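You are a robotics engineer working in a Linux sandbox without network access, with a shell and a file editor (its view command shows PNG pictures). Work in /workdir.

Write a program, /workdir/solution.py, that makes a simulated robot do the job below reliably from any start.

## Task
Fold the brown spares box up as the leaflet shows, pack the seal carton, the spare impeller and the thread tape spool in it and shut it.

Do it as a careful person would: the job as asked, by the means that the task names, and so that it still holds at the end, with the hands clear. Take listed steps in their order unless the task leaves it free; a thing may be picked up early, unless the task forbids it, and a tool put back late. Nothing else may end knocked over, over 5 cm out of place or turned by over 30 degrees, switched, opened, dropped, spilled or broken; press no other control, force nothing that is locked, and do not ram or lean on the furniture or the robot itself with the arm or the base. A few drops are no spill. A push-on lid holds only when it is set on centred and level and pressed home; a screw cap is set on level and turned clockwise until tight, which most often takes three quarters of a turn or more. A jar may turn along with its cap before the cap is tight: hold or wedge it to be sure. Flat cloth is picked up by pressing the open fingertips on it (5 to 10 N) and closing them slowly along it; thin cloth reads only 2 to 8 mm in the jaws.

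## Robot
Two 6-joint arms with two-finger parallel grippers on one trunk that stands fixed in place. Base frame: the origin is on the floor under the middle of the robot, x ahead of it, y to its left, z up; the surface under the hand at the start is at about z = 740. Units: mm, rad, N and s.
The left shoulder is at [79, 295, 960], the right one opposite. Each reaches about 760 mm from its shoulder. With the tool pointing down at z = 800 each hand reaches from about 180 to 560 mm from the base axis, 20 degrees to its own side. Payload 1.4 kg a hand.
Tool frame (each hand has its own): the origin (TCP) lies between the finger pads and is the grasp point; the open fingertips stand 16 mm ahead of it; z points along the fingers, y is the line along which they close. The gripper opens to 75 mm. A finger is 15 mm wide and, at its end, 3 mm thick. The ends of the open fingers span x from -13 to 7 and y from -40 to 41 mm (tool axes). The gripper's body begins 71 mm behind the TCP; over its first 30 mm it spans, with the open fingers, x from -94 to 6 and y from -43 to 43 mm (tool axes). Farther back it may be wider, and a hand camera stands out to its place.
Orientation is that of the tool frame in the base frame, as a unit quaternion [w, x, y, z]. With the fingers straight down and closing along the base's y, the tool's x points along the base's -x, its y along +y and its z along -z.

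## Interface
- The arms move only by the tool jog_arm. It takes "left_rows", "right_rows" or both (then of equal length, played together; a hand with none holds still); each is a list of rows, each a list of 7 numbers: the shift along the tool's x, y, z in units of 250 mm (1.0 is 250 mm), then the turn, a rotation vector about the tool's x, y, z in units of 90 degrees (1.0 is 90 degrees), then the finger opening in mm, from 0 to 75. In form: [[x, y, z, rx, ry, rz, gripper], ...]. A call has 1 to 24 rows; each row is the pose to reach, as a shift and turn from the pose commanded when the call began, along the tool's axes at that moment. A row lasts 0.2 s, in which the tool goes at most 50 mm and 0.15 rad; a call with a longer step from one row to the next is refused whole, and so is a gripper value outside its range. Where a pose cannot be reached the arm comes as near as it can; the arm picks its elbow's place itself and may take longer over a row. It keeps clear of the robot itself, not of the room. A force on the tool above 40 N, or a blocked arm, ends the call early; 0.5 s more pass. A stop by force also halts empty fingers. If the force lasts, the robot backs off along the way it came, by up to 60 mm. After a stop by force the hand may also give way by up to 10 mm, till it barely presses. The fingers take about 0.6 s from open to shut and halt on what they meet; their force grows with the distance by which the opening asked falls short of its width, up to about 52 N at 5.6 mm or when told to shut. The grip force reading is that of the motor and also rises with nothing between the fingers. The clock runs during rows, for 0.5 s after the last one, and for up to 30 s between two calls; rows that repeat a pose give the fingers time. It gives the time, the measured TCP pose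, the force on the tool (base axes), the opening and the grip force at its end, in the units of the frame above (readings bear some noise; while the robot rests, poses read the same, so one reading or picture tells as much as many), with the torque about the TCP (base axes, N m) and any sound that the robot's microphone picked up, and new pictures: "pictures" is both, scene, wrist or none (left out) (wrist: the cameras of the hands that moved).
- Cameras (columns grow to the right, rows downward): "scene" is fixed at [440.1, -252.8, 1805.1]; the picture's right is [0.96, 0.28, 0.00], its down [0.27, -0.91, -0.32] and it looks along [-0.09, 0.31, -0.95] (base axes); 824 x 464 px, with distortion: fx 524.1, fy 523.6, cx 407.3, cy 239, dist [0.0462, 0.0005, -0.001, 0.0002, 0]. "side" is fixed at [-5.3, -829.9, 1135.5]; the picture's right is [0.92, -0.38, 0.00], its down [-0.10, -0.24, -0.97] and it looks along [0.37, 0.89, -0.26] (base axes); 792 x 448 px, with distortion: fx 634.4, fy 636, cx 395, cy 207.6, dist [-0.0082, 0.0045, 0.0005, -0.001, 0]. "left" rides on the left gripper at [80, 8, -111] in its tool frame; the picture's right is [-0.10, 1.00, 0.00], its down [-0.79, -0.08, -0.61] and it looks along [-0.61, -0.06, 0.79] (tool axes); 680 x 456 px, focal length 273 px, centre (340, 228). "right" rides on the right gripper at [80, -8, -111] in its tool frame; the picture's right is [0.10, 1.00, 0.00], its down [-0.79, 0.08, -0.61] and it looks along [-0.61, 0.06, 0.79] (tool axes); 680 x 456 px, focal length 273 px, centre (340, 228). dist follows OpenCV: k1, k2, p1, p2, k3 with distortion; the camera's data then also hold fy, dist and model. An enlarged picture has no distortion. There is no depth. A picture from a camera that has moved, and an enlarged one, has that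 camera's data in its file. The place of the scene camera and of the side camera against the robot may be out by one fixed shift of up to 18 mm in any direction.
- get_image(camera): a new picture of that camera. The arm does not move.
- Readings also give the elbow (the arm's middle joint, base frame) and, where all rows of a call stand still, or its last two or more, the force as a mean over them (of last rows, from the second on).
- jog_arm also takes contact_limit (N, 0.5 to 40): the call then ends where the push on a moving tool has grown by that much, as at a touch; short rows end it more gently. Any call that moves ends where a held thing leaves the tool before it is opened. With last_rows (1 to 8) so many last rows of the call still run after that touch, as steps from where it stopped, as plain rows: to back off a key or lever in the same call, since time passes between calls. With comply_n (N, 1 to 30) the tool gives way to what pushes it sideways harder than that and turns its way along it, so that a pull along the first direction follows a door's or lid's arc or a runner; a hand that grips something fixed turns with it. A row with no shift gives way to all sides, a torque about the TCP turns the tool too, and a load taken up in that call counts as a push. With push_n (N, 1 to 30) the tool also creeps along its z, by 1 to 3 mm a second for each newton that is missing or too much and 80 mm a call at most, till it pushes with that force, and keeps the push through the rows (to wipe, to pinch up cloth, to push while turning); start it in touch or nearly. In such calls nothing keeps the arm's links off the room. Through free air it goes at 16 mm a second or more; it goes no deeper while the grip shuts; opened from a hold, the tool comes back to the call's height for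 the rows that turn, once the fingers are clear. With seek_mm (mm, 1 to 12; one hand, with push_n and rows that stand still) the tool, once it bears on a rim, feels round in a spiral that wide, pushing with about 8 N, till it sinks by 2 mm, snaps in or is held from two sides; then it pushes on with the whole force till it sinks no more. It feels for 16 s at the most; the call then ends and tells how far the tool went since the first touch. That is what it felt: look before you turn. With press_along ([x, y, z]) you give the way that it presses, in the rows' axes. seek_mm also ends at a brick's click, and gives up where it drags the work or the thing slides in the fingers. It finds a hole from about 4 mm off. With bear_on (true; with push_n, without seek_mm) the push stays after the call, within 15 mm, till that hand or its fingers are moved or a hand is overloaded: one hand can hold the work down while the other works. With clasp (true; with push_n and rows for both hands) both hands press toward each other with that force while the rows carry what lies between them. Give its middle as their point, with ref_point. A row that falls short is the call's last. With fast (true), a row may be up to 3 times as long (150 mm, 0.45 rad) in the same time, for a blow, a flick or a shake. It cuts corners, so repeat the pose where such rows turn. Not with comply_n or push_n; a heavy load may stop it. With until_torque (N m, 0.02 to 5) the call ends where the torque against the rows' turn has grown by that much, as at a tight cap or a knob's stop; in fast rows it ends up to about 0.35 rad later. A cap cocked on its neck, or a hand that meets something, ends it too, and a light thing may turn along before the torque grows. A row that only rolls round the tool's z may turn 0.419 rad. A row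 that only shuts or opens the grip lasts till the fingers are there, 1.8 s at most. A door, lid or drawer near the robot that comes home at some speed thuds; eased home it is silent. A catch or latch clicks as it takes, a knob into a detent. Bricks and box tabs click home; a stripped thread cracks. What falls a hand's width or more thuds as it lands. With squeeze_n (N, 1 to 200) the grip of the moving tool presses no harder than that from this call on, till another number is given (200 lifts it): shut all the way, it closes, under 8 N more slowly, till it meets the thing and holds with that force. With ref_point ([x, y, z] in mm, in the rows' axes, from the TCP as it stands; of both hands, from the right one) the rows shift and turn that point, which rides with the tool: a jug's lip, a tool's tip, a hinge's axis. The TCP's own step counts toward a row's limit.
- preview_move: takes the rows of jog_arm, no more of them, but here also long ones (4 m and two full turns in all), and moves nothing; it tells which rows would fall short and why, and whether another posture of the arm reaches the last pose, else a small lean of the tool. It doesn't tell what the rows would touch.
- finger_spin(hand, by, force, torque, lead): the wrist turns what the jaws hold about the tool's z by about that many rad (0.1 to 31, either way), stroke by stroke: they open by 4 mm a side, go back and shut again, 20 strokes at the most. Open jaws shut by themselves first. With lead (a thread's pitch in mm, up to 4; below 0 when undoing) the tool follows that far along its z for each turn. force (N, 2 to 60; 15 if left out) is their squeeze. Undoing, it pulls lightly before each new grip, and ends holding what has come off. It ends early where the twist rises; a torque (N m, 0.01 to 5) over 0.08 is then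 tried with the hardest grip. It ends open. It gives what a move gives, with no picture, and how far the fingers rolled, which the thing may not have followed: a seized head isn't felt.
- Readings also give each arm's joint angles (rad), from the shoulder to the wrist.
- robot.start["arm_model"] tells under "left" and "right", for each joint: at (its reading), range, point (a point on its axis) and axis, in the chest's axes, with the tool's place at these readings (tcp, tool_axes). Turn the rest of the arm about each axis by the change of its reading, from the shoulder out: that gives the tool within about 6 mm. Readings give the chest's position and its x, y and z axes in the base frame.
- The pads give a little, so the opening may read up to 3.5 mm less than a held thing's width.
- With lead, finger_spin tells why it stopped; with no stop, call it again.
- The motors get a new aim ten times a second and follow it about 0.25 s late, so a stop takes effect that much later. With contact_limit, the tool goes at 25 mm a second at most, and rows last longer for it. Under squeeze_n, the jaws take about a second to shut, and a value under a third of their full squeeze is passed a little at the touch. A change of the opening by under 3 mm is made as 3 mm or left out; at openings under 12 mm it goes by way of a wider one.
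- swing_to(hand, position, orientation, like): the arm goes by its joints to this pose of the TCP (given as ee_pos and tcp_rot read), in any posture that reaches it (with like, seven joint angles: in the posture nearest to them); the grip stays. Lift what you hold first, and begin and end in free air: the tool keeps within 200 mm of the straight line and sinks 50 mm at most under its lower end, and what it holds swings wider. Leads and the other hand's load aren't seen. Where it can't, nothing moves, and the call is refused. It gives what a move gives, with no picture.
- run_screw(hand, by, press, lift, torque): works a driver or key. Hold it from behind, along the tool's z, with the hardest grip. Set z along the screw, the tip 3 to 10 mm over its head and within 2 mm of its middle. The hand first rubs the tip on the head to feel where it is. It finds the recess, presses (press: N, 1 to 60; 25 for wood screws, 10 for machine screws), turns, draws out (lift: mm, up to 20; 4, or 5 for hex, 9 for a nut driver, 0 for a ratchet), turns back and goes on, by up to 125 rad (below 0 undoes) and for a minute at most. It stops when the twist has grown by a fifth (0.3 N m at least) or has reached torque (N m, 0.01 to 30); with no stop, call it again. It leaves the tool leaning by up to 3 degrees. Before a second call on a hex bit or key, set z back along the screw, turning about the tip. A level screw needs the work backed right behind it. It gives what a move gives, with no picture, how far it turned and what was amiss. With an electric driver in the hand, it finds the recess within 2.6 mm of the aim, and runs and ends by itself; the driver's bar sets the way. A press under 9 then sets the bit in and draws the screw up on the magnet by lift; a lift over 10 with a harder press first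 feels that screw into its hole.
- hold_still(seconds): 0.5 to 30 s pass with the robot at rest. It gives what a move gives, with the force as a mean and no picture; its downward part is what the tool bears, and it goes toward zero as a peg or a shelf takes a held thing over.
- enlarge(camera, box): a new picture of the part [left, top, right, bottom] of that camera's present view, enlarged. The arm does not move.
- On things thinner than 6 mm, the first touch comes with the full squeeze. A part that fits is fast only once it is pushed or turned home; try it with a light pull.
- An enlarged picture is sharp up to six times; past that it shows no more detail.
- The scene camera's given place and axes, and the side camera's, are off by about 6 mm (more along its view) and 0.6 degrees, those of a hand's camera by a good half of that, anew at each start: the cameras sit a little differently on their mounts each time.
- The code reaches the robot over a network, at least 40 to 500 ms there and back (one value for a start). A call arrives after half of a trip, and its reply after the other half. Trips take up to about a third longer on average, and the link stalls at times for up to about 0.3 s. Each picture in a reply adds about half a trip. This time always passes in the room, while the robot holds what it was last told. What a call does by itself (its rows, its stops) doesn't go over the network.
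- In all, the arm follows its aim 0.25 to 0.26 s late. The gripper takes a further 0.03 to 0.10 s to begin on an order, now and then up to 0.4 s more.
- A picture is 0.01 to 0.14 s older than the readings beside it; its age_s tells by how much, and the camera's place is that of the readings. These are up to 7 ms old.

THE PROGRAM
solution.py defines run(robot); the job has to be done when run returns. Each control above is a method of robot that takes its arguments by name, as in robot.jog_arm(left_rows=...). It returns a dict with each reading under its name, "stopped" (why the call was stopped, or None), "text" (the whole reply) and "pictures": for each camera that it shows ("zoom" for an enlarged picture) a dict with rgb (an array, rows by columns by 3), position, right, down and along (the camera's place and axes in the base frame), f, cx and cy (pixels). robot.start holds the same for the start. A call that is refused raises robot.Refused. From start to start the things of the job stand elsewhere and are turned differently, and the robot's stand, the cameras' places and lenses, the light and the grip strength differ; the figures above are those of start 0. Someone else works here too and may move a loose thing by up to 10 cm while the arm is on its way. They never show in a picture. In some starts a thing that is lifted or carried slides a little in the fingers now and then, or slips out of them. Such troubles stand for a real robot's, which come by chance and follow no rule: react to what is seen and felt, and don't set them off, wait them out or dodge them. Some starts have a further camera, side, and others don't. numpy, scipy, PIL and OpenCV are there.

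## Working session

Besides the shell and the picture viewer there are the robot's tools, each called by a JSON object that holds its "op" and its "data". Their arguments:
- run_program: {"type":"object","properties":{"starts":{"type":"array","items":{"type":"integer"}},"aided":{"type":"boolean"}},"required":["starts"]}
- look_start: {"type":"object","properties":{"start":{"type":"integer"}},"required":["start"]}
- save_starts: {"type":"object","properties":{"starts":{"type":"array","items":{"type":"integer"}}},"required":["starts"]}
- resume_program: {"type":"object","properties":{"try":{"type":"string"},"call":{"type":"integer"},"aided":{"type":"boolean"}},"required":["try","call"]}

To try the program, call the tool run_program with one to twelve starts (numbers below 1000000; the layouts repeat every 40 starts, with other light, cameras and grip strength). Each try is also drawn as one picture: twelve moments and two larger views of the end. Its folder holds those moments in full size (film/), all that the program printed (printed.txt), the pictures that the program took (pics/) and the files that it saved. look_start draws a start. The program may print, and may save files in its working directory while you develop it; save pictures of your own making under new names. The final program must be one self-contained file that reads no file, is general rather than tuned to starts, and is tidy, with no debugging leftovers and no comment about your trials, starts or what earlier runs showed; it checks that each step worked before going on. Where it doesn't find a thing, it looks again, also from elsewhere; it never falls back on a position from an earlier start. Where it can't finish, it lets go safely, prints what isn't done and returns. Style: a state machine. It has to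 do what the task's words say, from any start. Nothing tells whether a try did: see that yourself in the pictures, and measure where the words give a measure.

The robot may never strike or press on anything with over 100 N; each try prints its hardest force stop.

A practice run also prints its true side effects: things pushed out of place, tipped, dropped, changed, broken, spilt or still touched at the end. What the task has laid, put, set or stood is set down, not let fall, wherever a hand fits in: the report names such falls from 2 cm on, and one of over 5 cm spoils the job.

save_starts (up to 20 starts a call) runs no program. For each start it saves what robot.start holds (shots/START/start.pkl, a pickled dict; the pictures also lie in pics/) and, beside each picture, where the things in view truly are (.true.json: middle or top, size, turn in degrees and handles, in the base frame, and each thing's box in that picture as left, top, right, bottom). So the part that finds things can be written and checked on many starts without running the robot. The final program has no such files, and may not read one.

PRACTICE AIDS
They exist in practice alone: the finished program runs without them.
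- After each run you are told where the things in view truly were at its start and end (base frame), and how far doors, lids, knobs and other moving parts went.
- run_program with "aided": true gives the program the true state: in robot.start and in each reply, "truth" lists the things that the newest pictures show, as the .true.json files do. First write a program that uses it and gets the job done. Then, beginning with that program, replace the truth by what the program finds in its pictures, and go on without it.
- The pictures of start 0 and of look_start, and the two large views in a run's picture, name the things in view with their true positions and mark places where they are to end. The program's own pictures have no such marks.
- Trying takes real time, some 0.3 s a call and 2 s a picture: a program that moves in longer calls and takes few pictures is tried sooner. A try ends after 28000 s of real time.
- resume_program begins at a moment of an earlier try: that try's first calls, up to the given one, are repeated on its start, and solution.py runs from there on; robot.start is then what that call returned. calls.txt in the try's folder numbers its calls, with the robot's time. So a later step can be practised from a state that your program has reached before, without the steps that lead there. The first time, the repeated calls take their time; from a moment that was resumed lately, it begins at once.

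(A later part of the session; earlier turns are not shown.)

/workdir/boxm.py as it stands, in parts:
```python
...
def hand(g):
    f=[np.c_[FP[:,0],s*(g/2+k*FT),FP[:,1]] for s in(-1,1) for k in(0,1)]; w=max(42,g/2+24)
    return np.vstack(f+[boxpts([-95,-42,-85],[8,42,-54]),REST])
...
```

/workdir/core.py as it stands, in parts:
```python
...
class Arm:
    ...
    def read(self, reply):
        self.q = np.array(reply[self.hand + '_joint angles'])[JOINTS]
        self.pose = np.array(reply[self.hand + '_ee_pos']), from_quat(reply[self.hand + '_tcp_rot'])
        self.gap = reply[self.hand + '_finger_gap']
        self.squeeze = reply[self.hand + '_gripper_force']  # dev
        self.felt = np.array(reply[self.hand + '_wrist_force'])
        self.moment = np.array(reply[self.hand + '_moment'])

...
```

View /workdir/m.png

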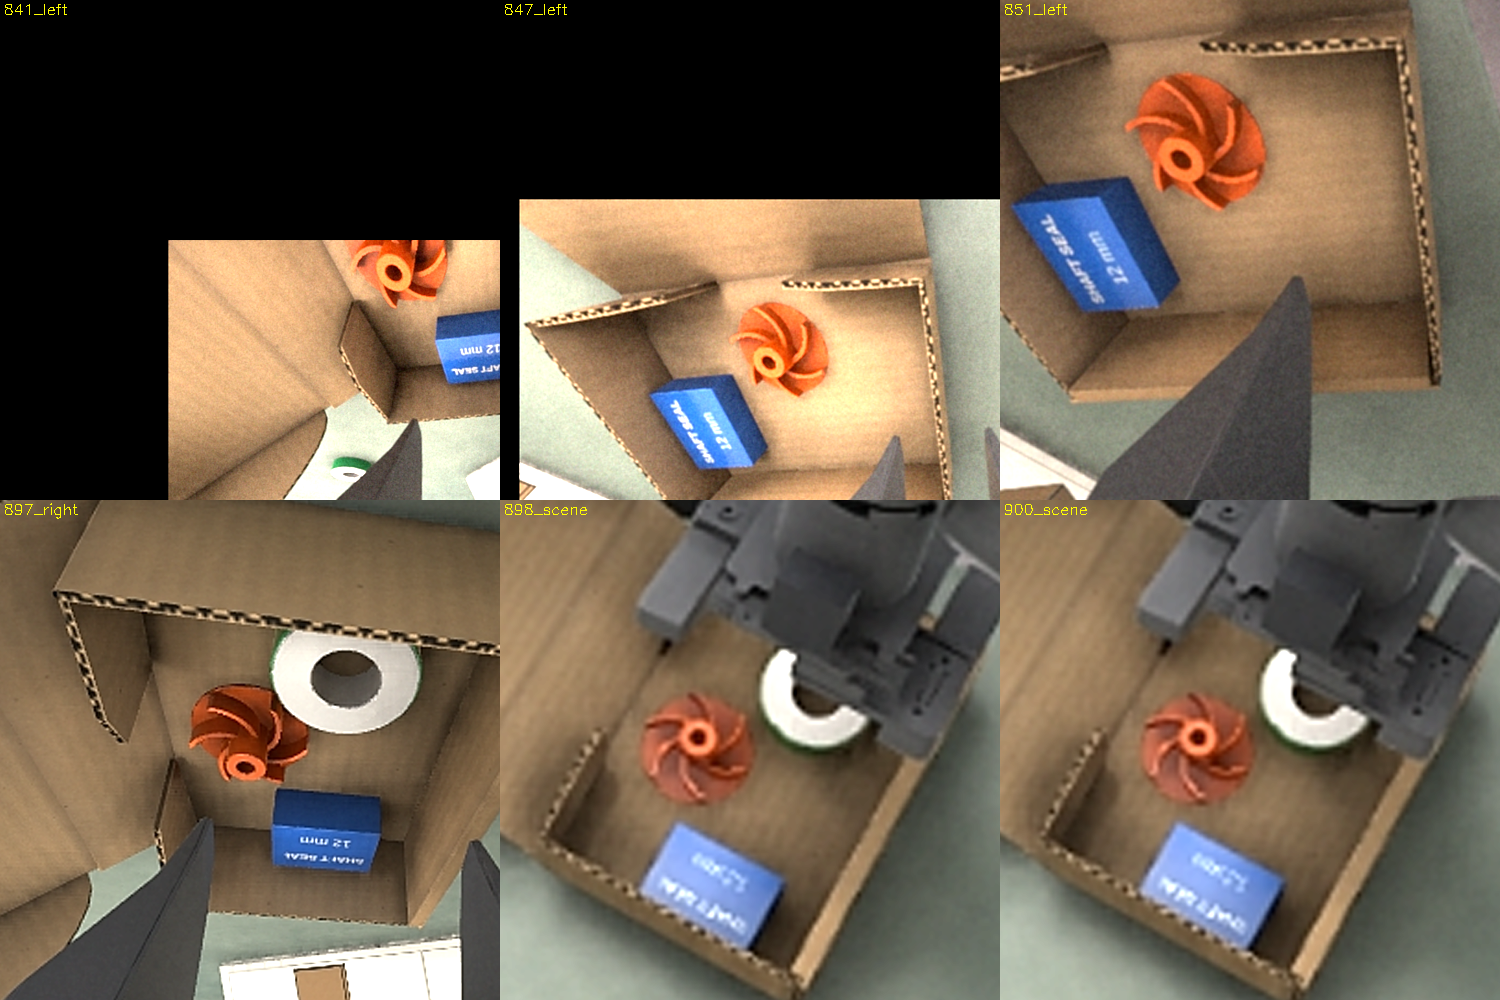

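```bash
cd /workdir && cat > pk.py <<'E'
import re,glob,sys,numpy as np
for name in ('seal carton','thread tape spool','spare impeller'):
    print(name)
    for f in sorted(glob.glob('runs/*/log.txt')):
        if int(f[5:8])<int(sys.argv[1]): continue
        L=open(f).read().split('\n'); plan=put=None; st=[]
        for l in L:
            if l.startswith('plan') and name in l: plan=re.search(r"', (\d+), (\d+),",l).groups(); st=[]
            if l.startswith('  straddle'): st.append(l.split(']')[1].strip()[0]+l[l.rindex('['):])
            if l.startswith(' put '+name):
                b=re.findall(r'\[([^\]]*)\]',l); put=np.array(b[0].split(),float); hand=np.array(b[-2].split(),float)
            if l.startswith(' packed '+name):
                b=re.findall(r'\[([^\]]*)\]',l)
                if 'None' in l.split('true')[0]: print('  ',f[5:-8],'None'); continue
                s=np.array(b[0].split(),float); d,le=map(float,plan)
                exp=put[:2]-8*np.sin(np.radians(le))*np.array([np.cos(np.radians(d)),np.sin(np.radians(d))])
                e=s[:2]-put[:2]
                if abs(e[0])>float(sys.argv[2]) or abs(e[1])>8 or not e.any(): print('  ',f[5:-8],plan,'seen-final',e.round(1),'hand miss',(hand[:2]-exp).round(1),hand[2],st)
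E
python pk.py 101 3; grep -h "packed seal" runs/1[01]*/log.txt | wc -l; grep -h -A3 "pressed" runs/1[01]*/log.txt | grep -c pressed; grep -h "lid \[90. 93" runs/1[01]*/log.txt | sed 's/.*60\.\] \[\([^]]*\)\].*/\1/' | awk '{printf "%s ", $3}'
```

```text
seal carton
   101_start128 ('180', '15') seen-final [0. 0.] hand miss [0.8 1. ] 6.0 ['T[ 2.  -0.4 -0.5]']
   101_start135 ('180', '15') seen-final [0. 0.] hand miss [1.4 0.8] 5.8 ['T[ 3.1 -1.7 -0.8]']
   101_start137 ('180', '24') seen-final [0. 0.] hand miss [1.5 1.1] 9.9 ['T[ 0.6 -1.1 -0.3]']
   101_start139 ('180', '15') seen-final [0. 0.] hand miss [-0.8 -0.9] 4.0 ['T[ 1.7 -0.9 -0.4]']
   101_start143 ('180', '15') seen-final [0. 0.] hand miss [3.2 0.4] 11.7 ['T[ 2.1  2.7 -0.6]']
   101_start148 ('180', '24') seen-final [0. 0.] hand miss [0.5 1.4] 8.7 ['T[ 1.1  1.2 -0.5]']
   101_start155 ('180', '0') seen-final [ 5.  -4.9] hand miss [ 0.  -1.2] 3.1 ['T[ 1.  -0.3  0. ]']
   101_start156 ('180', '24') seen-final [0. 0.] hand miss [4.3 2.1] 14.0 ['T[-0.4  0.3  0.2]']
   107_start135 ('180', '24') seen-final [0. 0.] hand miss [-0.8 -0.2] 5.2 ['T[-0.1  1.5  0.1]']
   109_start135 ('180', '15') seen-final [0. 0.] hand miss [0.3 0.4] 3.5 ['T[ 0.3  2.9 -0.1]']
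   110_start203 ('180', '15') seen-final [0. 0.] hand miss [ 0.4 -2. ] 5.2 ['T[ 2.4  1.5 -0.6]']
   110_start204 ('180', '15') seen-final [0. 0.] hand miss [ 0.1 -2. ] 3.6 ['T[ 1.1  0.7 -0.3]']
   110_start223 ('180', '15') seen-final [0. 0.] hand miss [-0.4 -0.4] 3.5 ['T[ 0.9  1.  -0.2]']
   110_start225 ('0', '24') seen-final [ 5.2 -3.8] hand miss [2.1 0.2] 4.3 ['T[ 2.2 -2.8 -1. ]']
   110_start227 ('180', '15') seen-final [0. 0.] hand miss [ 1.6 -1.3] 5.6 ['T[-0.6  0.6  0.2]']
   110_start231 ('180', '15') seen-final [0. 0.] hand miss [ 1.3 -0.5] 3.1 ['T[-0.5  0.5  0.1]']
   111_start240 ('180', '15') seen-final [0. 0.] hand miss [1.4 5.8] 22.4 ['T[-1.2  1.1  0.3]']
   111_start245 ('180', '0') seen-final [5.9 4.5] hand miss [ 0.6 -0.4] 5.2 ['T[0.7 3.5 0. ]']
   111_start247 ('0', '24') seen-final [-13.   -1.3] hand miss [-4.9 -1. ] 7.4 ['T[12.5  2.5 -5.6]', 'T[ 0.9  2.3 -0.4]']
   111_start249 ('180', '15') seen-final [0. 0.] hand miss [ 3.  -0.8] 5.5 ['T[-0.4  0.4  0.1]']
   111_start251 ('180', '0') seen-final [-3.3 -0.9] hand miss [-1.  -2.7] 2.9 ['T[0.5 0.8 0. ]']
   111_start252 ('0', '24') seen-final [4.2 0. ] hand miss [1.2 2.3] 6.4 ['T[-1.8 -1.   0.8]']
   111_start253 ('180', '15') seen-final [0. 0.] hand miss [ 1.6 -1. ] 4.6 ['T[ 1.1  0.9 -0.3]']
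   111_start257 ('180', '24') seen-final [0. 0.] hand miss [ 0.7 -2.4] 9.2 ['T[-0.1 -0.6  0.1]']
   111_start258 ('180', '0') seen-final [ 3.8 -1.6] hand miss [ 1.  -0.8] 2.5 ['T[ 2.  -0.5  0. ]']
thread tape spool
   101_start137 ('180', '24') seen-final [0. 0.] hand miss [3.2 1.9] 8.4 ['T[-0.2  0.9  0.1]']
   101_start139 ('180', '24') seen-final [0. 0.] hand miss [0.8 0.4] 6.6 ['T[ 2.5  0.3 -1.1]']
   101_start143 ('180', '24') seen-final [-4.2  8.6] hand miss [ 0.9 -2.9] 8.9 ['T[ 3.5  0.9 -1.6]']
   101_start148 ('180', '24') seen-final [0. 0.] hand miss [2.  0.9] 6.7 ['F[0. 0. 0.]']
   101_start155 ('180', '24') seen-final [0. 0.] hand miss [-1.  -0.8] 6.7 ['T[-1.   0.6  0.4]']
   101_start156 ('180', '24') seen-final [0. 0.] hand miss [ 0.8 -0.1] 8.6 ['F[0. 0. 0.]']
   110_start206 ('0', '15') seen-final [0. 0.] hand miss [-1.5 -0.3] 4.1 ['T[-86.8  15.2  23.3]']
   110_start219 ('165', '24') seen-final [ 3.6 -7.8] hand miss [ 0.5 -2.7] 3.6 ['T[ 0.4  1.7 -0.2]']
   110_start223 ('0', '0') seen-final [-6.8 -1.1] hand miss [-2.3 -2.9] 3.3 ['T[-0.2 -2.5  0. ]']
   110_start230 ('0', '24') seen-final [0. 0.] hand miss [-0.  -1.4] 4.1 ['T[-0.  -0.2  0. ]']
   111_start242 ('0', '24') seen-final [0. 0.] hand miss [-0.8 -1.5] 5.3 ['T[-112.1  -33.3   49.9]']
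   111_start245 ('0', '0') seen-final [-5.7 -0.2] hand miss [-2.4 -1.6] 2.6 ['F[0. 0. 0.]']
   111_start247 ('0', '24') seen-final [0. 0.] hand miss [ 0.7 -0.8] 3.2 ['F[0. 0. 0.]']
   111_start251 ('0', '15') seen-final [0. 0.] hand miss [-1.6 -4.2] 5.9 ['T[ 3.1  1.1 -0.8]']
   111_start252 ('0', '15') seen-final [0. 0.] hand miss [-0.2 -2.2] 5.7 ['F[0. 0. 0.]']
spare impeller
   101_start128 ('210', '24') seen-final [-3.3  1.5] hand miss [-1.6 -0.8] 5.9 ['T[ 0.2 -0.8 -0.1]']
   101_start148 ('225', '24') seen-final [ 3.7 -1.7] hand miss [1.1 0.4] 4.8 ['T[ 3.5  0.1 -1.6]']
   111_start241 ('195', '24') seen-final [-3.9  1.8] hand miss [0.3 2.3] 6.0 ['T[ 0.6 -0.4 -0.3]']
   111_start258 ('0', '24') seen-final [ 5.1 -1.2] hand miss [ 1.6 -1.2] 6.8 ['T[ 2.5  0.1 -1.1]']
31
32
-1.9 1. 2.3 0.6 0.7 0.8 -0.5 0.2 2. 2. 0.4 0.6 1.3 1.3 -0.8 0.7 1.6 0.1 -1.3 0.6 1.2 1.5 -0.5 -0. 24.3 27.9 1.1 -0.6 -0.4 1.8 -0.6 1.9 
```

```bash
cd /workdir && sed -n 135,560p core.py
```

```text
    sense = np.sign(np.sum(P[:, 0] * Q[:, 1] - P[:, 1] * Q[:, 0]))
    rows = []
    for a, b in zip(P, Q):
        length = np.linalg.norm(b - a)
        d = (b - a) / length
        if length > 6:
            rows += [[*(a + d * t), sense * d[1], -sense * d[0]]
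                     for t in np.linspace(3, length - 3, int(length / step) + 1)]
    return rows


def panel_map():
    """Which panel covers each millimetre of the flat blank."""
    labels = np.zeros((600, 600), 'u1')
    for i, name in enumerate(NAMES):
        cv2.fillPoly(labels, [np.round((np.array(PANELS[name][3]) + 300) * 8).astype('i4')], i + 1, shift=3)
    return labels


RIM = np.array([[i, *row] for i, name in enumerate(NAMES) for row in rim_samples(PANELS[name][3])])
FACES = {name: np.insert(fill(PANELS[name][3], 5), 2, CARD / 2, axis=1) for name in NAMES}
LABELS = panel_map()


def panel_points(angles, names=NAMES):
    return np.vstack([FACES[name] @ R.T + t for name, (R, t) in panel_poses(angles).items() if name in names])


def first_hit(poses, eye, rays):
    """Index of the first panel that each ray meets, or -1; all in the box frame."""
    depth, which = np.full(len(rays), np.inf), np.full(len(rays), -1)
    for i, (R, t) in enumerate(poses.values()):
        e, d = R.T @ (eye - t), rays @ R
        ends = np.clip((np.array([[0], [CARD]]) - e[2]) / (d[:, 2] + 1e-12), 0, 6)
        s = np.linspace(*ends, 7)
        cell = np.clip(e[:2] + s[..., None] * d[:, :2] + 300.5, 0, 599).astype(int)
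        s = np.where((LABELS[cell[..., 1], cell[..., 0]] == i + 1) & (ends[0] != ends[1]), s, np.inf).min(0)
        which[s < depth], depth = i, np.minimum(s, depth)
    return which


# ---------------------------------------------------------------- the arms

TIP = 16.0                                                    # the fingertips ahead of the TCP
STIFFNESS = np.array([80, 80, 80, 10, 10, 10.])               # N m / rad
FRICTION = np.array([4.3, 10.4, 7.9, 7.4, 7, 6.7]) * 1e-3     # rad that a moving joint trails
BACKLASH = np.array([2.5, 0.8, 0, 0, 0, 0]) * 1e-3            # rad that a link trails its motor
FLEX = np.array([1.2, 1.8, 0.8, 4, 4, 4]) * 1e-3              # rad / N m between motor and link
JOINTS = [0, 1, 3, 4, 5, 6]
LINKS = (34, 36, 30, 38)                                      # radii of the links from the wrist to the upper arm
KEPT_CLEAR = (44, 64, 60, 60)                                 # and what the robot keeps clear round them

FINGER = fill([(6, 16), (-5, 16), (-47, -27), (-67, -39), (-95, -47), (-95, -54), (6, -54)], 6)
FINGER_THICKNESS = np.interp(-FINGER[:, 1], [-16, 10, 53], [2, 7, 23])
HAND_BODY = np.vstack([
    shell([-95, -42, -85], [8, 42, -54], 14), shell([75, -22, -133], [103, 22, -103], 14),
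    shell([-20, -8, -128], [75, 8, -114], 16),
    [(-43 + 30 * np.cos(a), 30 * np.sin(a), z) for a in np.arange(0, 6.2, .52) for z in range(-150, -84, 16)]])
BALL = np.array([[np.sqrt(1 - z * z) * np.cos(2.4 * i), np.sqrt(1 - z * z) * np.sin(2.4 * i), z]
                 for i, z in enumerate(np.linspace(-.96, .96, 24))])


def other(hand):
    return HANDS[hand == 'left']


def hand_points(gap):
    """The hand's surface in the tool frame."""
    fingers = [np.c_[FINGER[:, 0], side * (gap / 2 + k * FINGER_THICKNESS), FINGER[:, 1]]
               for side in (-1, 1) for k in (0, 1)]
    return np.vstack(fingers + [HAND_BODY])


def trunk_distance(points):
    """How far points lie from the robot's trunk and its shelf."""
    x, z = points[..., 0], points[..., 2]
    shelf = np.hypot(np.maximum(x - SHELF_FRONT, 0), z - np.clip(z, SHELF_BOTTOM, SHELF_TOP))
    return np.minimum(shelf, np.where(z < SHELF_BOTTOM + 5, x - 70, 99))


class Chain:
    """Kinematics of one arm."""

    def __init__(self, start, hand):
        model, chest = start['arm_model'][hand], np.array(start['chest position'])
        self.q0 = np.array(model['at'])[JOINTS]
        self.low, self.high = np.array(model['range'])[JOINTS].T
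        self.points = np.array(model['point'])[JOINTS] + chest
        self.axes = [unit(a) for a in np.array(model['axis'])[JOINTS]]
        self.p0 = np.array(model['tcp']) + chest
        self.R0 = Rotation.from_matrix(np.array(model['tool_axes']).T).as_matrix()
        p, _, points, axes = self.links(np.array([0, 0, 0, 0, np.pi / 2, 0]))      # the arm stretched straight up
        self.foot, self.sign = points[0], np.sign(axes[0, 2])
        self.shoulder, self.upper, self.fore = np.diff(points[:4, 2] + 1j * points[:4, 0])
        self.wrist_length = points[4, 2] - points[3, 2]
        self.hand_length = np.array([p[0] - points[5, 0], 0, p[2] + TIP - points[4, 2]])

    def links(self, q):
        """The TCP's place and orientation, and the joints' places and axes."""
        R, t, points, axes = np.eye(3), np.zeros(3), [], []
        for point, axis, angle in zip(self.points, self.axes, q - self.q0):
            points.append(R @ point + t)
            axes.append(R @ axis)
            R = R @ turn(axis, angle)
            t = points[-1] - R @ point
        return R @ self.p0 + t, R @ self.R0, np.array(points), np.array(axes)

    def tip(self, q):
        p, R = self.links(q)[:2]
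        return p + TIP * R[:, 2], R

    def inverse(self, tip, R, offsets=0):
        """Joint angles that put the fingertips there, and how far they stay from their limits; takes stacks, too."""
        x, z = R[..., 0], R[..., 2]
        wrist = tip - R @ self.hand_length - self.foot
        heading = np.arctan2(wrist[..., 1], wrist[..., 0])
        ahead = np.stack([np.cos(heading), np.sin(heading), 0 * heading], -1)
        normal = np.cross(Z, ahead)
        pitch = np.arctan2((z * ahead).sum(-1), z[..., 2]) % (2 * np.pi)
        fifth = np.cross(normal, z)
        roll = np.arctan2((x * np.cross(z, fifth)).sum(-1), (x * fifth).sum(-1))
        end = wrist[..., 2] + 1j * (wrist * ahead).sum(-1) - self.shoulder - self.wrist_length * np.exp(1j * pitch)
        upper, fore = abs(self.upper), abs(self.fore)
        cosine = (abs(end) ** 2 - upper ** 2 - fore ** 2) / (2 * upper * fore)
        elbow = np.arccos(np.clip(cosine, -1, 1)) - np.angle(self.fore / self.upper)
        lift = np.angle(end / (self.upper + self.fore * np.exp(1j * elbow)))
        side = np.arcsin(np.clip((z * normal).sum(-1), -1, 1))
        q = np.stack([self.sign * heading, lift, elbow, pitch - lift - elbow,
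                      np.pi / 2 - self.sign * side, self.sign * roll], -1)
        room = np.minimum(q - offsets - self.low, self.high - q + offsets) * [1.5, 1.5, 1.5, 1.5, 1.5, 2.5]
        return q, np.minimum(room.min(-1), 2 * (0.995 - abs(cosine)))

    def solve(self, tip, R, margin=0.0, offsets=0):
        q, room = self.inverse(tip, R, offsets)
        return q if room > margin else None

    def torques(self, q, force, at):
        """Joint torques of gravity, and those that make the point `at` push with `force`."""
        p, R, points, axes = self.links(q)
        centres = np.vstack([(points[1:5] + points[2:6]) / 2, p + R @ [-30, 0, -100]])
        weights = 9.81 * np.array([1.4, 1.0, .45, .4, .9])
        gravity = [0] + [-np.cross(axes[j], weights[j - 1:] @ (centres[j - 1:] - points[j]))[2] for j in range(1, 6)]
        return np.array(gravity) / 1000, np.cross(axes, at - points) @ force / 1000

    def surface(self, q, gap, radii=LINKS[:3]):
        """Points on the hand and on the links behind it."""
        p, R, points, _ = self.links(q)
        out = [hand_points(gap) @ R.T + p]
        for a, b, radius in zip(points[::-1], points[-2::-1], radii):
            out += [a + (b - a) * t + radius * BALL for t in np.linspace(0, 1, int(np.linalg.norm(b - a) / 30) + 2)]
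        return np.vstack(out)

    def room_to_upper_arm(self, q):
        """How far the hand stays from its own arm's foot and upper link."""
        p, R, points, _ = self.links(q)
        spine = np.vstack([points[0], np.linspace(points[1], points[2], 14)])
        return np.linalg.norm((HAND_BODY @ R.T + p)[:, None] - spine, axis=2).min() - LINKS[3]


class Arm:
    """What one arm was last told and what it reads."""

    def __init__(self, start, hand):
        self.hand, self.chain = hand, Chain(start, hand)
        self.sense = np.zeros(6)        # the way in which each joint last moved
        self.trim = np.zeros(6)         # what it was found to stay short of its command, beyond its friction
        self.eased = 1                  # the share of the force asked for that its joints bear
        self.load = None                # points on the part that it carries, in the tool frame
        self.read(start)
        self.rest()

    def read(self, reply):
        self.q = np.array(reply[self.hand + '_joint angles'])[JOINTS]
        self.pose = np.array(reply[self.hand + '_ee_pos']), from_quat(reply[self.hand + '_tcp_rot'])
        self.gap = reply[self.hand + '_finger_gap']
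        self.squeeze = reply[self.hand + '_gripper_force']  # dev
        self.felt = np.array(reply[self.hand + '_wrist_force'])
        self.moment = np.array(reply[self.hand + '_moment'])

    def rest(self):
        """The command is about the pose that was read, as at the start and after a stop."""
        self.command, self.exact, self.grip = self.pose, False, self.gap if self.load is None else 0
        self.aim, self.force = None, np.zeros(3)

    def bend(self, q, force, at):
        """What the links turn beyond their motors, and what the motors give way to the force."""
        gravity, load = self.chain.torques(q, force, at)
        return FLEX * (gravity - [0, 8, -5, -1, 0, 0] - load) - BACKLASH * self.sense, load / STIFFNESS


# ---------------------------------------------------------------- pictures

class View:
    """One picture with its camera's data."""

    BY_SHELF = 2    # in the map of what is hidden; all else that hides is 1

    def __init__(self, picture, camera):
        self.camera, self.rgb = camera, picture['rgb']
        axes = np.array([picture['right'], picture['down'], picture['along']], float)
        self.axes, self.place = Rotation.from_matrix(axes).as_matrix(), np.array(picture['position'], float)
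        self.focal = np.array([picture['f'], picture.get('fy', picture['f'])])
        self.centre = np.array([picture['cx'], picture['cy']]) - 0.5
        self.lens = picture.get('dist')
        smooth = cv2.GaussianBlur(self.rgb.astype('f4'), (0, 0), 0.8)
        smooth *= self.white_balance(smooth)
        self.brown = smooth[..., 0] - smooth[..., 2]
        tint = np.log(smooth + 6)
        self.red, self.light, self.blue = tint[..., 0] - tint[..., 1], tint[..., 1], tint[..., 2] - tint[..., 1]
        self.card = np.where(self.red < .45, np.clip((self.red - self.blue - .26) / .08, -1, 1), -1)
        self.hidden = np.zeros(self.rgb.shape[:2], 'u1')

    def white_balance(self, rgb):
        """The gains that make the gripper, or in the scene picture the trunk's shelf, as grey as they are."""
        height, width = rgb.shape[:2]
        grey = rgb[int(.78 * height):int(.95 * height), int(.35 * width):int(.65 * width)].reshape(-1, 3)
        if self.camera not in HANDS:
            shelf = np.mgrid[0:130:4, -300:300:4, SHELF_TOP:SHELF_TOP + 1].reshape(3, -1).T
            u, v = self.pixels(shelf, self.place, self.axes).astype(int).T
            shown = (u >= 0) & (u < width) & (v >= 0) & (v < height)
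            grey = rgb[v[shown], u[shown]]
        return np.median((grey[:, 1:2] + 1) / (grey + 1), 0) * (1.01, 1, 1.015) if len(grey) > 100 else 1

    def pixels(self, points, place, axes):
        d = (points - place) @ axes.T
        ab = d[..., :2] / np.maximum(d[..., 2:], 1)
        if self.lens is not None:
            k, r2, a, b = self.lens, (ab ** 2).sum(-1, keepdims=True), ab[..., :1], ab[..., 1:]
            ab = ab * (1 + k[0] * r2 + k[1] * r2 * r2) + np.concatenate(
                [2 * k[2] * a * b + k[3] * (r2 + 2 * a * a), k[2] * (r2 + 2 * b * b) + 2 * k[3] * a * b], -1)
        return ab * self.focal + self.centre

    def hide(self, points, place, axes, radius):
        """Marks what balls about these points cover."""
        depth = (points - place) @ axes[2]
        near = depth > 20
        for (u, v), d in zip(self.pixels(points[near], place, axes).clip(-9e3, 9e3), depth[near]):
            cv2.circle(self.hidden, (int(u), int(v)), int(self.focal[0] * radius / d) + 2, 1, -1)

    def hide_hull(self, points, place, axes):
        hull = cv2.convexHull(self.pixels(points, place, axes).clip(-3e3, 3e3).astype('i4'))
        cv2.fillConvexPoly(self.hidden, hull, 1)
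        cv2.polylines(self.hidden, [hull], True, 1, 12)

    def hide_shelf(self, place, axes):
        """Marks what the shelf of the robot's trunk covers."""
        pixels = np.moveaxis(np.indices(self.hidden.shape)[::-1], 0, -1)
        for height in (SHELF_BOTTOM, SHELF_TOP):
            if place[2] > height:
                spots = self.on_plane(pixels, height, place, axes)
                self.hidden[(spots[..., 0] < SHELF_FRONT) & (abs(spots[..., 1]) < SHELF_END)] = self.BY_SHELF

    def on_plane(self, pixels, height, place, axes):
        """Where the rays through these pixels meet a level plane."""
        ab = (np.asarray(pixels, float) - self.centre) / self.focal
        if self.lens is not None:
            bulge = self.lens[0] * (ab ** 2).sum(-1, keepdims=True)
            ab = ab / (1 + bulge / (1 + 2 * bulge))
        rays = ab @ axes[:2] + axes[2]
        return place + rays * (height - place[2]) / np.minimum(rays[..., 2:], -1e-3)

    def match(self, evidence, inside, outside, near, reach, steps, place, axes):
        """The x, y and yaw within reach of `near` at which points inside and outside a thing best suit the evidence."""
        evidence = np.pad(np.where(self.hidden, 0, evidence), 1)
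        points, signs = np.vstack([inside, outside]), np.r_[np.ones(len(inside)), -np.ones(len(outside))]
        for step in steps:
            grid = np.meshgrid(*[np.arange(-r, r + 1, step) for r in reach[:2]], 0)
            shifts = np.stack(grid, -1).reshape(-1, 1, 3) + [*near[:2], BENCH]
            yaws, scores = near[2] + np.arange(-reach[2], reach[2] + 1e-3, step / 150), []
            for yaw in yaws:
                pixels = self.pixels(points @ turn(Z, yaw).T + shifts, place, axes)
                u, v = np.clip(pixels + 1.5, 0, np.array(evidence.shape[::-1]) - 1).astype(int).T
                scores.append(signs @ evidence[v, u] / len(signs))
            i, j = np.unravel_index(np.argmax(scores), np.shape(scores))
            near, reach = np.array([*shifts[j, 0, :2], yaws[i]]), (step, step, step / 150)
        return near

    def seek(self, pixels, normals, reach):
        """How far along each normal the card ends, and how sharply."""
        steps = np.arange(-reach - 2, reach + 3)
        where = (pixels[:, None] + steps[None, :, None] * normals[:, None]).transpose(2, 0, 1)[::-1]
        along = (normals * [1, -1]).T[:, :, None]
        brown = np.mean([map_coordinates(self.brown, where + k * along, order=1, mode='nearest') for k in (-4, -2, 0, 2, 4)], 0)
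        fall = brown[:, :-2] - brown[:, 2:]
        fall[map_coordinates(self.hidden, where, order=0, mode='nearest')[:, 1:-1] > 0] = 0
        beyond = np.mean([map_coordinates(self.card, where + k * normals.T[::-1, :, None], order=1, mode='nearest') for k in (3, 5, 7)], 0)
        steps = steps[1:-1]
        best = (fall * np.interp(beyond[:, 1:-1], [0, .9], [1, .2]) * np.exp(-.35 * (steps / reach) ** 2))[:, 1:-1].argmax(1) + 1
        a, b, c = (fall[np.arange(len(fall)), best + k] for k in (-1, 0, 1))
        return steps[best] + np.clip(.5 * (a - c) / np.minimum(a - 2 * b + c, -1e-6), -.5, .5), b

    def card_ends(self, pixels, steps):
        """Whether the tint is that of card one step before each pixel and is not one step beyond."""
        before, beyond = (map_coordinates(self.card, (pixels + k * steps).T[::-1], order=1, mode='nearest') for k in (-1, 1))
        return (before > .3) & (beyond < -.3)

    def finger_apex(self, near):
        """The end of the dark finger that is expected at this pixel, or None."""
        x, y = int(near[0]) - 25, int(near[1]) - 20
        patch = cv2.GaussianBlur(self.rgb[y:y + 60, x:x + 50].astype('f4'), (0, 0), .6)
        patch = cv2.resize(patch, None, fx=4, fy=4, interpolation=cv2.INTER_CUBIC).max(2)
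        dark, bright = np.percentile(patch[-40:], 15), np.percentile(patch[:60], 30)
        mask = cv2.morphologyEx((patch < (dark + bright) / 2).astype('u1'), cv2.MORPH_OPEN, np.ones((7, 7)))
        count, labels, stats, _ = cv2.connectedComponentsWithStats(mask)
        if count < 2 or bright < 1.5 * dark:
            return None
        rows, columns = np.nonzero(labels == 1 + np.argmax(stats[1:, 4]))
        top = rows.min()
        if top < 6:
            return None
        return np.array([x + (columns[rows < top + 8].mean() + .5) / 4 - 1, y + (top + .5) / 4 - 1])


class Belief:
    """A Kalman filter for the joints' offsets, the cameras' mounts, the box's place and its creases' angles."""

    OFFSET = {'left': slice(0, 6), 'right': slice(6, 12)}
    PLAY = {'left': slice(12, 18), 'right': slice(18, 24)}
    MOUNT = {'left': slice(24, 30), 'right': slice(30, 36), 'scene': slice(36, 42)}
    BOX = slice(42, 45)
    CREASE = {name: 45 + i for i, name in enumerate(NAMES)}
    AT_FIRST = np.r_[rad([1.2, 1.2, 1.2, 2.2, 2, 2.2] * 2), [1e-4] * 12, [3, 3, 4.5, .007, .007, .007] * 2,
                     12, 12, 14, [.011] * 3, 300, 300, 3, [.1] * 15]
    SLACK = np.r_[[.008] * 12, [0] * 12, [1.5, 1.5, 1.5, .004, .004, .004] * 3, 4, 4, .015, 0, [2] * 14]    # for doubt in the model
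    CREEP = np.r_[[0] * 46, [.5] * 14]
    APEXES = np.array([[5.7, -39.55, 16.5], [5.7, 39.55, 16.5]])

    def __init__(self):
        self.x, self.P = np.zeros(len(self.AT_FIRST)), np.diag(self.AT_FIRST ** 2)

    def forget(self):
        self.renew(slice(None), 0, self.AT_FIRST)

    def doubt_calibration(self):
        self.P = self.P + np.diag(self.AT_FIRST * (np.arange(len(self.x)) < self.BOX.start) / 2) ** 2

    def renew(self, index, value, spread):
        """Forgets what was known about some entries."""
        self.x[index] = value
        self.P[index, :] = 0
        self.P[:, index] = 0
        index = np.arange(len(self.x))[index]
        self.P[index, index] = np.square(spread)

    def expect(self, spread=8, **angles):
        for name, angle in angles.items():
            self.renew(self.CREASE[name], angle, spread)

    def box_nudged(self, shift=6, angle=2):
        self.P[self.BOX, self.BOX] += np.diag([shift, shift, rad(angle)]) ** 2

    def offsets(self, hand, x=None):
        x = self.x if x is None else x
        return x[self.OFFSET[hand]] + x[self.PLAY[hand]]

    def box(self, x=None):
        bx, by, yaw = (self.x if x is None else x)[self.BOX]
        return turn(Z, yaw), np.array([bx, by, BENCH])

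    def angles(self, x=None):
        x = self.x if x is None else x
        return {name: x[i] for name, i in self.CREASE.items()}

    def spread(self, name):
        return np.sqrt(self.P[self.CREASE[name], self.CREASE[name]])

    def camera(self, view, x=None):
        """The true place and axes of a view's camera."""
        x = self.x if x is None else x
        mount = x[self.MOUNT[view.camera]]
        if view.camera == 'scene':
            return view.place + mount[:3], view.axes @ exp_rot(mount[3:]).T
        p, R = view.chain.links(view.q + self.offsets(view.camera, x))[:2]
        return p + R @ (view.mount + mount[:3]), view.mount_axes @ (R @ exp_rot(mount[3:])).T

    def jacobian(self, measure, x, entries):
        base, J = measure(x), None
        for i in entries:
            moved = x.copy()
            step = 1e-3 * np.sqrt(self.P[i, i]) + 1e-7
            moved[i] += step
            J = np.zeros((len(base), len(x))) if J is None else J
            J[:, i] = (measure(moved) - base) / step
        return base, J

    def posterior(self, J, weights, P):
        return np.linalg.solve(np.eye(len(P)) + P @ (J.T * weights) @ J, P)

    def update(self, measure, seen, noise, entries, gate=4):
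        """Takes in a measurement unless it is too unlikely."""
        base, J = self.jacobian(measure, self.x, entries)
        error = seen - base
        if error @ np.linalg.solve(J @ self.P @ J.T + noise ** 2 * np.eye(len(error)), error) > gate ** 2:
            return False
        self.P = self.posterior(J, noise ** -2, self.P)
        self.x = self.x + self.P @ J.T @ error / noise ** 2
        return True

    def see_fingers(self, view):
        """The open fingertips show how the camera sits on the hand."""
        index = self.MOUNT[view.camera]

        def measure(x):
            return view.pixels(self.APEXES, view.mount + x[index][:3], view.mount_axes @ exp_rot(x[index][3:]).T).ravel()

        seen = [view.finger_apex(near) for near in measure(self.x).reshape(2, 2)]
        return all(s is not None for s in seen) and self.update(
            measure, np.ravel(seen), 0.8, range(index.start, index.stop))

    def rim_pixels(self, view, x, panel, points):
        Rb, tb = self.box(x)
        poses = list(panel_poses(self.angles(x)).values())
        R, t = np.array([p[0] for p in poses])[panel], np.array([p[1] for p in poses])[panel]
        return view.pixels((np.einsum('nij,nj->ni', R, points) + t) @ Rb.T + tb, *self.camera(view, x))

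    def silhouette(self, view, x):
        """Rim points at which the card should stand against something else, with their picture normals."""
        (Rb, tb), (place, axes), poses = self.box(x), self.camera(view, x), panel_poses(self.angles(x))
        eye, panel = Rb.T @ (place - tb), RIM[:, 0].astype(int)
        R, t = (np.array([p[k] for p in poses.values()])[panel] for k in (0, 1))
        out, up = np.einsum('nij,nj->ni', R[:, :, :2], RIM[:, 3:]), R[:, :, 2]
        rays = np.einsum('nij,nj->ni', R[:, :, :2], RIM[:, 1:3]) + t + up * CARD / 2 - eye
        face = np.where((rays * out).sum(1) * (rays * up).sum(1) < 0, 1, -1)[:, None]
        points, rays = np.c_[RIM[:, 1:3], (1 + face) * CARD / 2], rays + face * up * CARD / 2
        across, depth = np.cross(rays, np.cross(out, up)), rays @ Rb.T @ axes[2]
        across *= (np.sign((across * (out + face * up)).sum(1)) * np.maximum(depth / view.focal[0], .6)
```

```bash
cd /workdir && ls runs/111_start247/pics | grep png | sort -n | awk -F_ '$1>800 && $1<845' | tr '\n' ' '; sed -n '775,806p' runs/111_start247/calls.txt | cut -c1-150; grep -n "carton" -A4 runs/111_start240/log.txt | cut -c1-230 | tail -14
```

```text
803_left.png 807_left.png 808_scene.png 809_side.png 810_scene.png 813_left.png 817_left.png 821_left.png 823_scene.png 824_side.png 828_left.png 836_scene.png 837_side.png 841_left.png 842_scene.png 843_side.png 844_scene.png 775 1790.2 s jog_arm
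776 1790.7 s get_image
777 1793.1 s jog_arm
778 1794.6 s jog_arm
779 1796.1 s jog_arm
780 1796.5 s get_image
781 1799.6 s jog_arm
782 1801.1 s jog_arm
783 1802.6 s jog_arm
784 1803.0 s get_image
785 1806.5 s jog_arm
786 1806.9 s get_image
787 1807.5 s get_image
788 1809.5 s jog_arm
789 1815.5 s jog_arm
790 1818.6 s jog_arm
791 1819.0 s get_image
792 1820.4 s jog_arm
793 1822.3 s jog_arm
794 1823.6 s jog_arm
795 1825.3 s jog_arm
796 1827.3 s jog_arm
797 1829.0 s jog_arm
798 1830.3 s jog_arm
799 1830.7 s get_image
800 1831.3 s get_image
801 1833.4 s jog_arm
802 1835.9 s jog_arm
803 1837.2 s jog_arm
804 1837.6 s get_image
805 1838.2 s get_image
806 1838.8 s get_image
126:plan right ('seal carton', 180, 15, array([-57,   0]), array([-53. , -11.5]), np.float64(8.0), np.float64(6.0)) None
127-  straddle [ 0.1  1.2 -2.1] True [-1.2  1.1  0.3]
128: picked seal carton [ 484.6 -206.9] 180 15 true [472.0, -227.0, 752.0] yaw -85.0 tilt 0 inbox [-163.8 -276.7   12. ] {} [457, 72] 30.0 [-139.2 -266.9   -0.9] F[-0.7 -0.1  4.6] g54.5/20.0
129-  lower 45 [ 0.4 -1.3 -0. ]
130-  lower 28 [-1.  -0.6 -0.5]
131-  lower 5 [ 0.4 -0.4 15. ]
132-  settle [-6.2  7.5 15.7] -> [-2.7  6.6 14.3] 6 calls; trim [-25.  25.  25. -25.  25.   0.]
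133: put seal carton [-53.  -11.5   0. ] true [417.0, 41.0, 755.0] yaw -59.0 tilt 0 inbox [-64. -20.  15.] {} [460, 72] 31.0 [-49.5  -5.7  22.4] F[-3.3  3.5 15.9] g54.2/17.4
134: packed seal carton [-53.  -11.5   0. ] true [425.0, 17.0, 755.0] yaw -59.0 tilt 0 inbox [-70.5 -44.4  15. ] {'B': 38.7, 'lid': -0.9} [463, 57] 34.0
135-== PACK call 612 t=1216 box (459,93,33)
136-slide left ('L', 1, 0) [420.  80.] 33.36
137- seen {} {} [423, 53] 30.0
138-plan right ('thread tape spool', 180, 24, array([46, -2]), array([ 44., -12.]), np.float64(8.0), np.float64(6.7)) None
```

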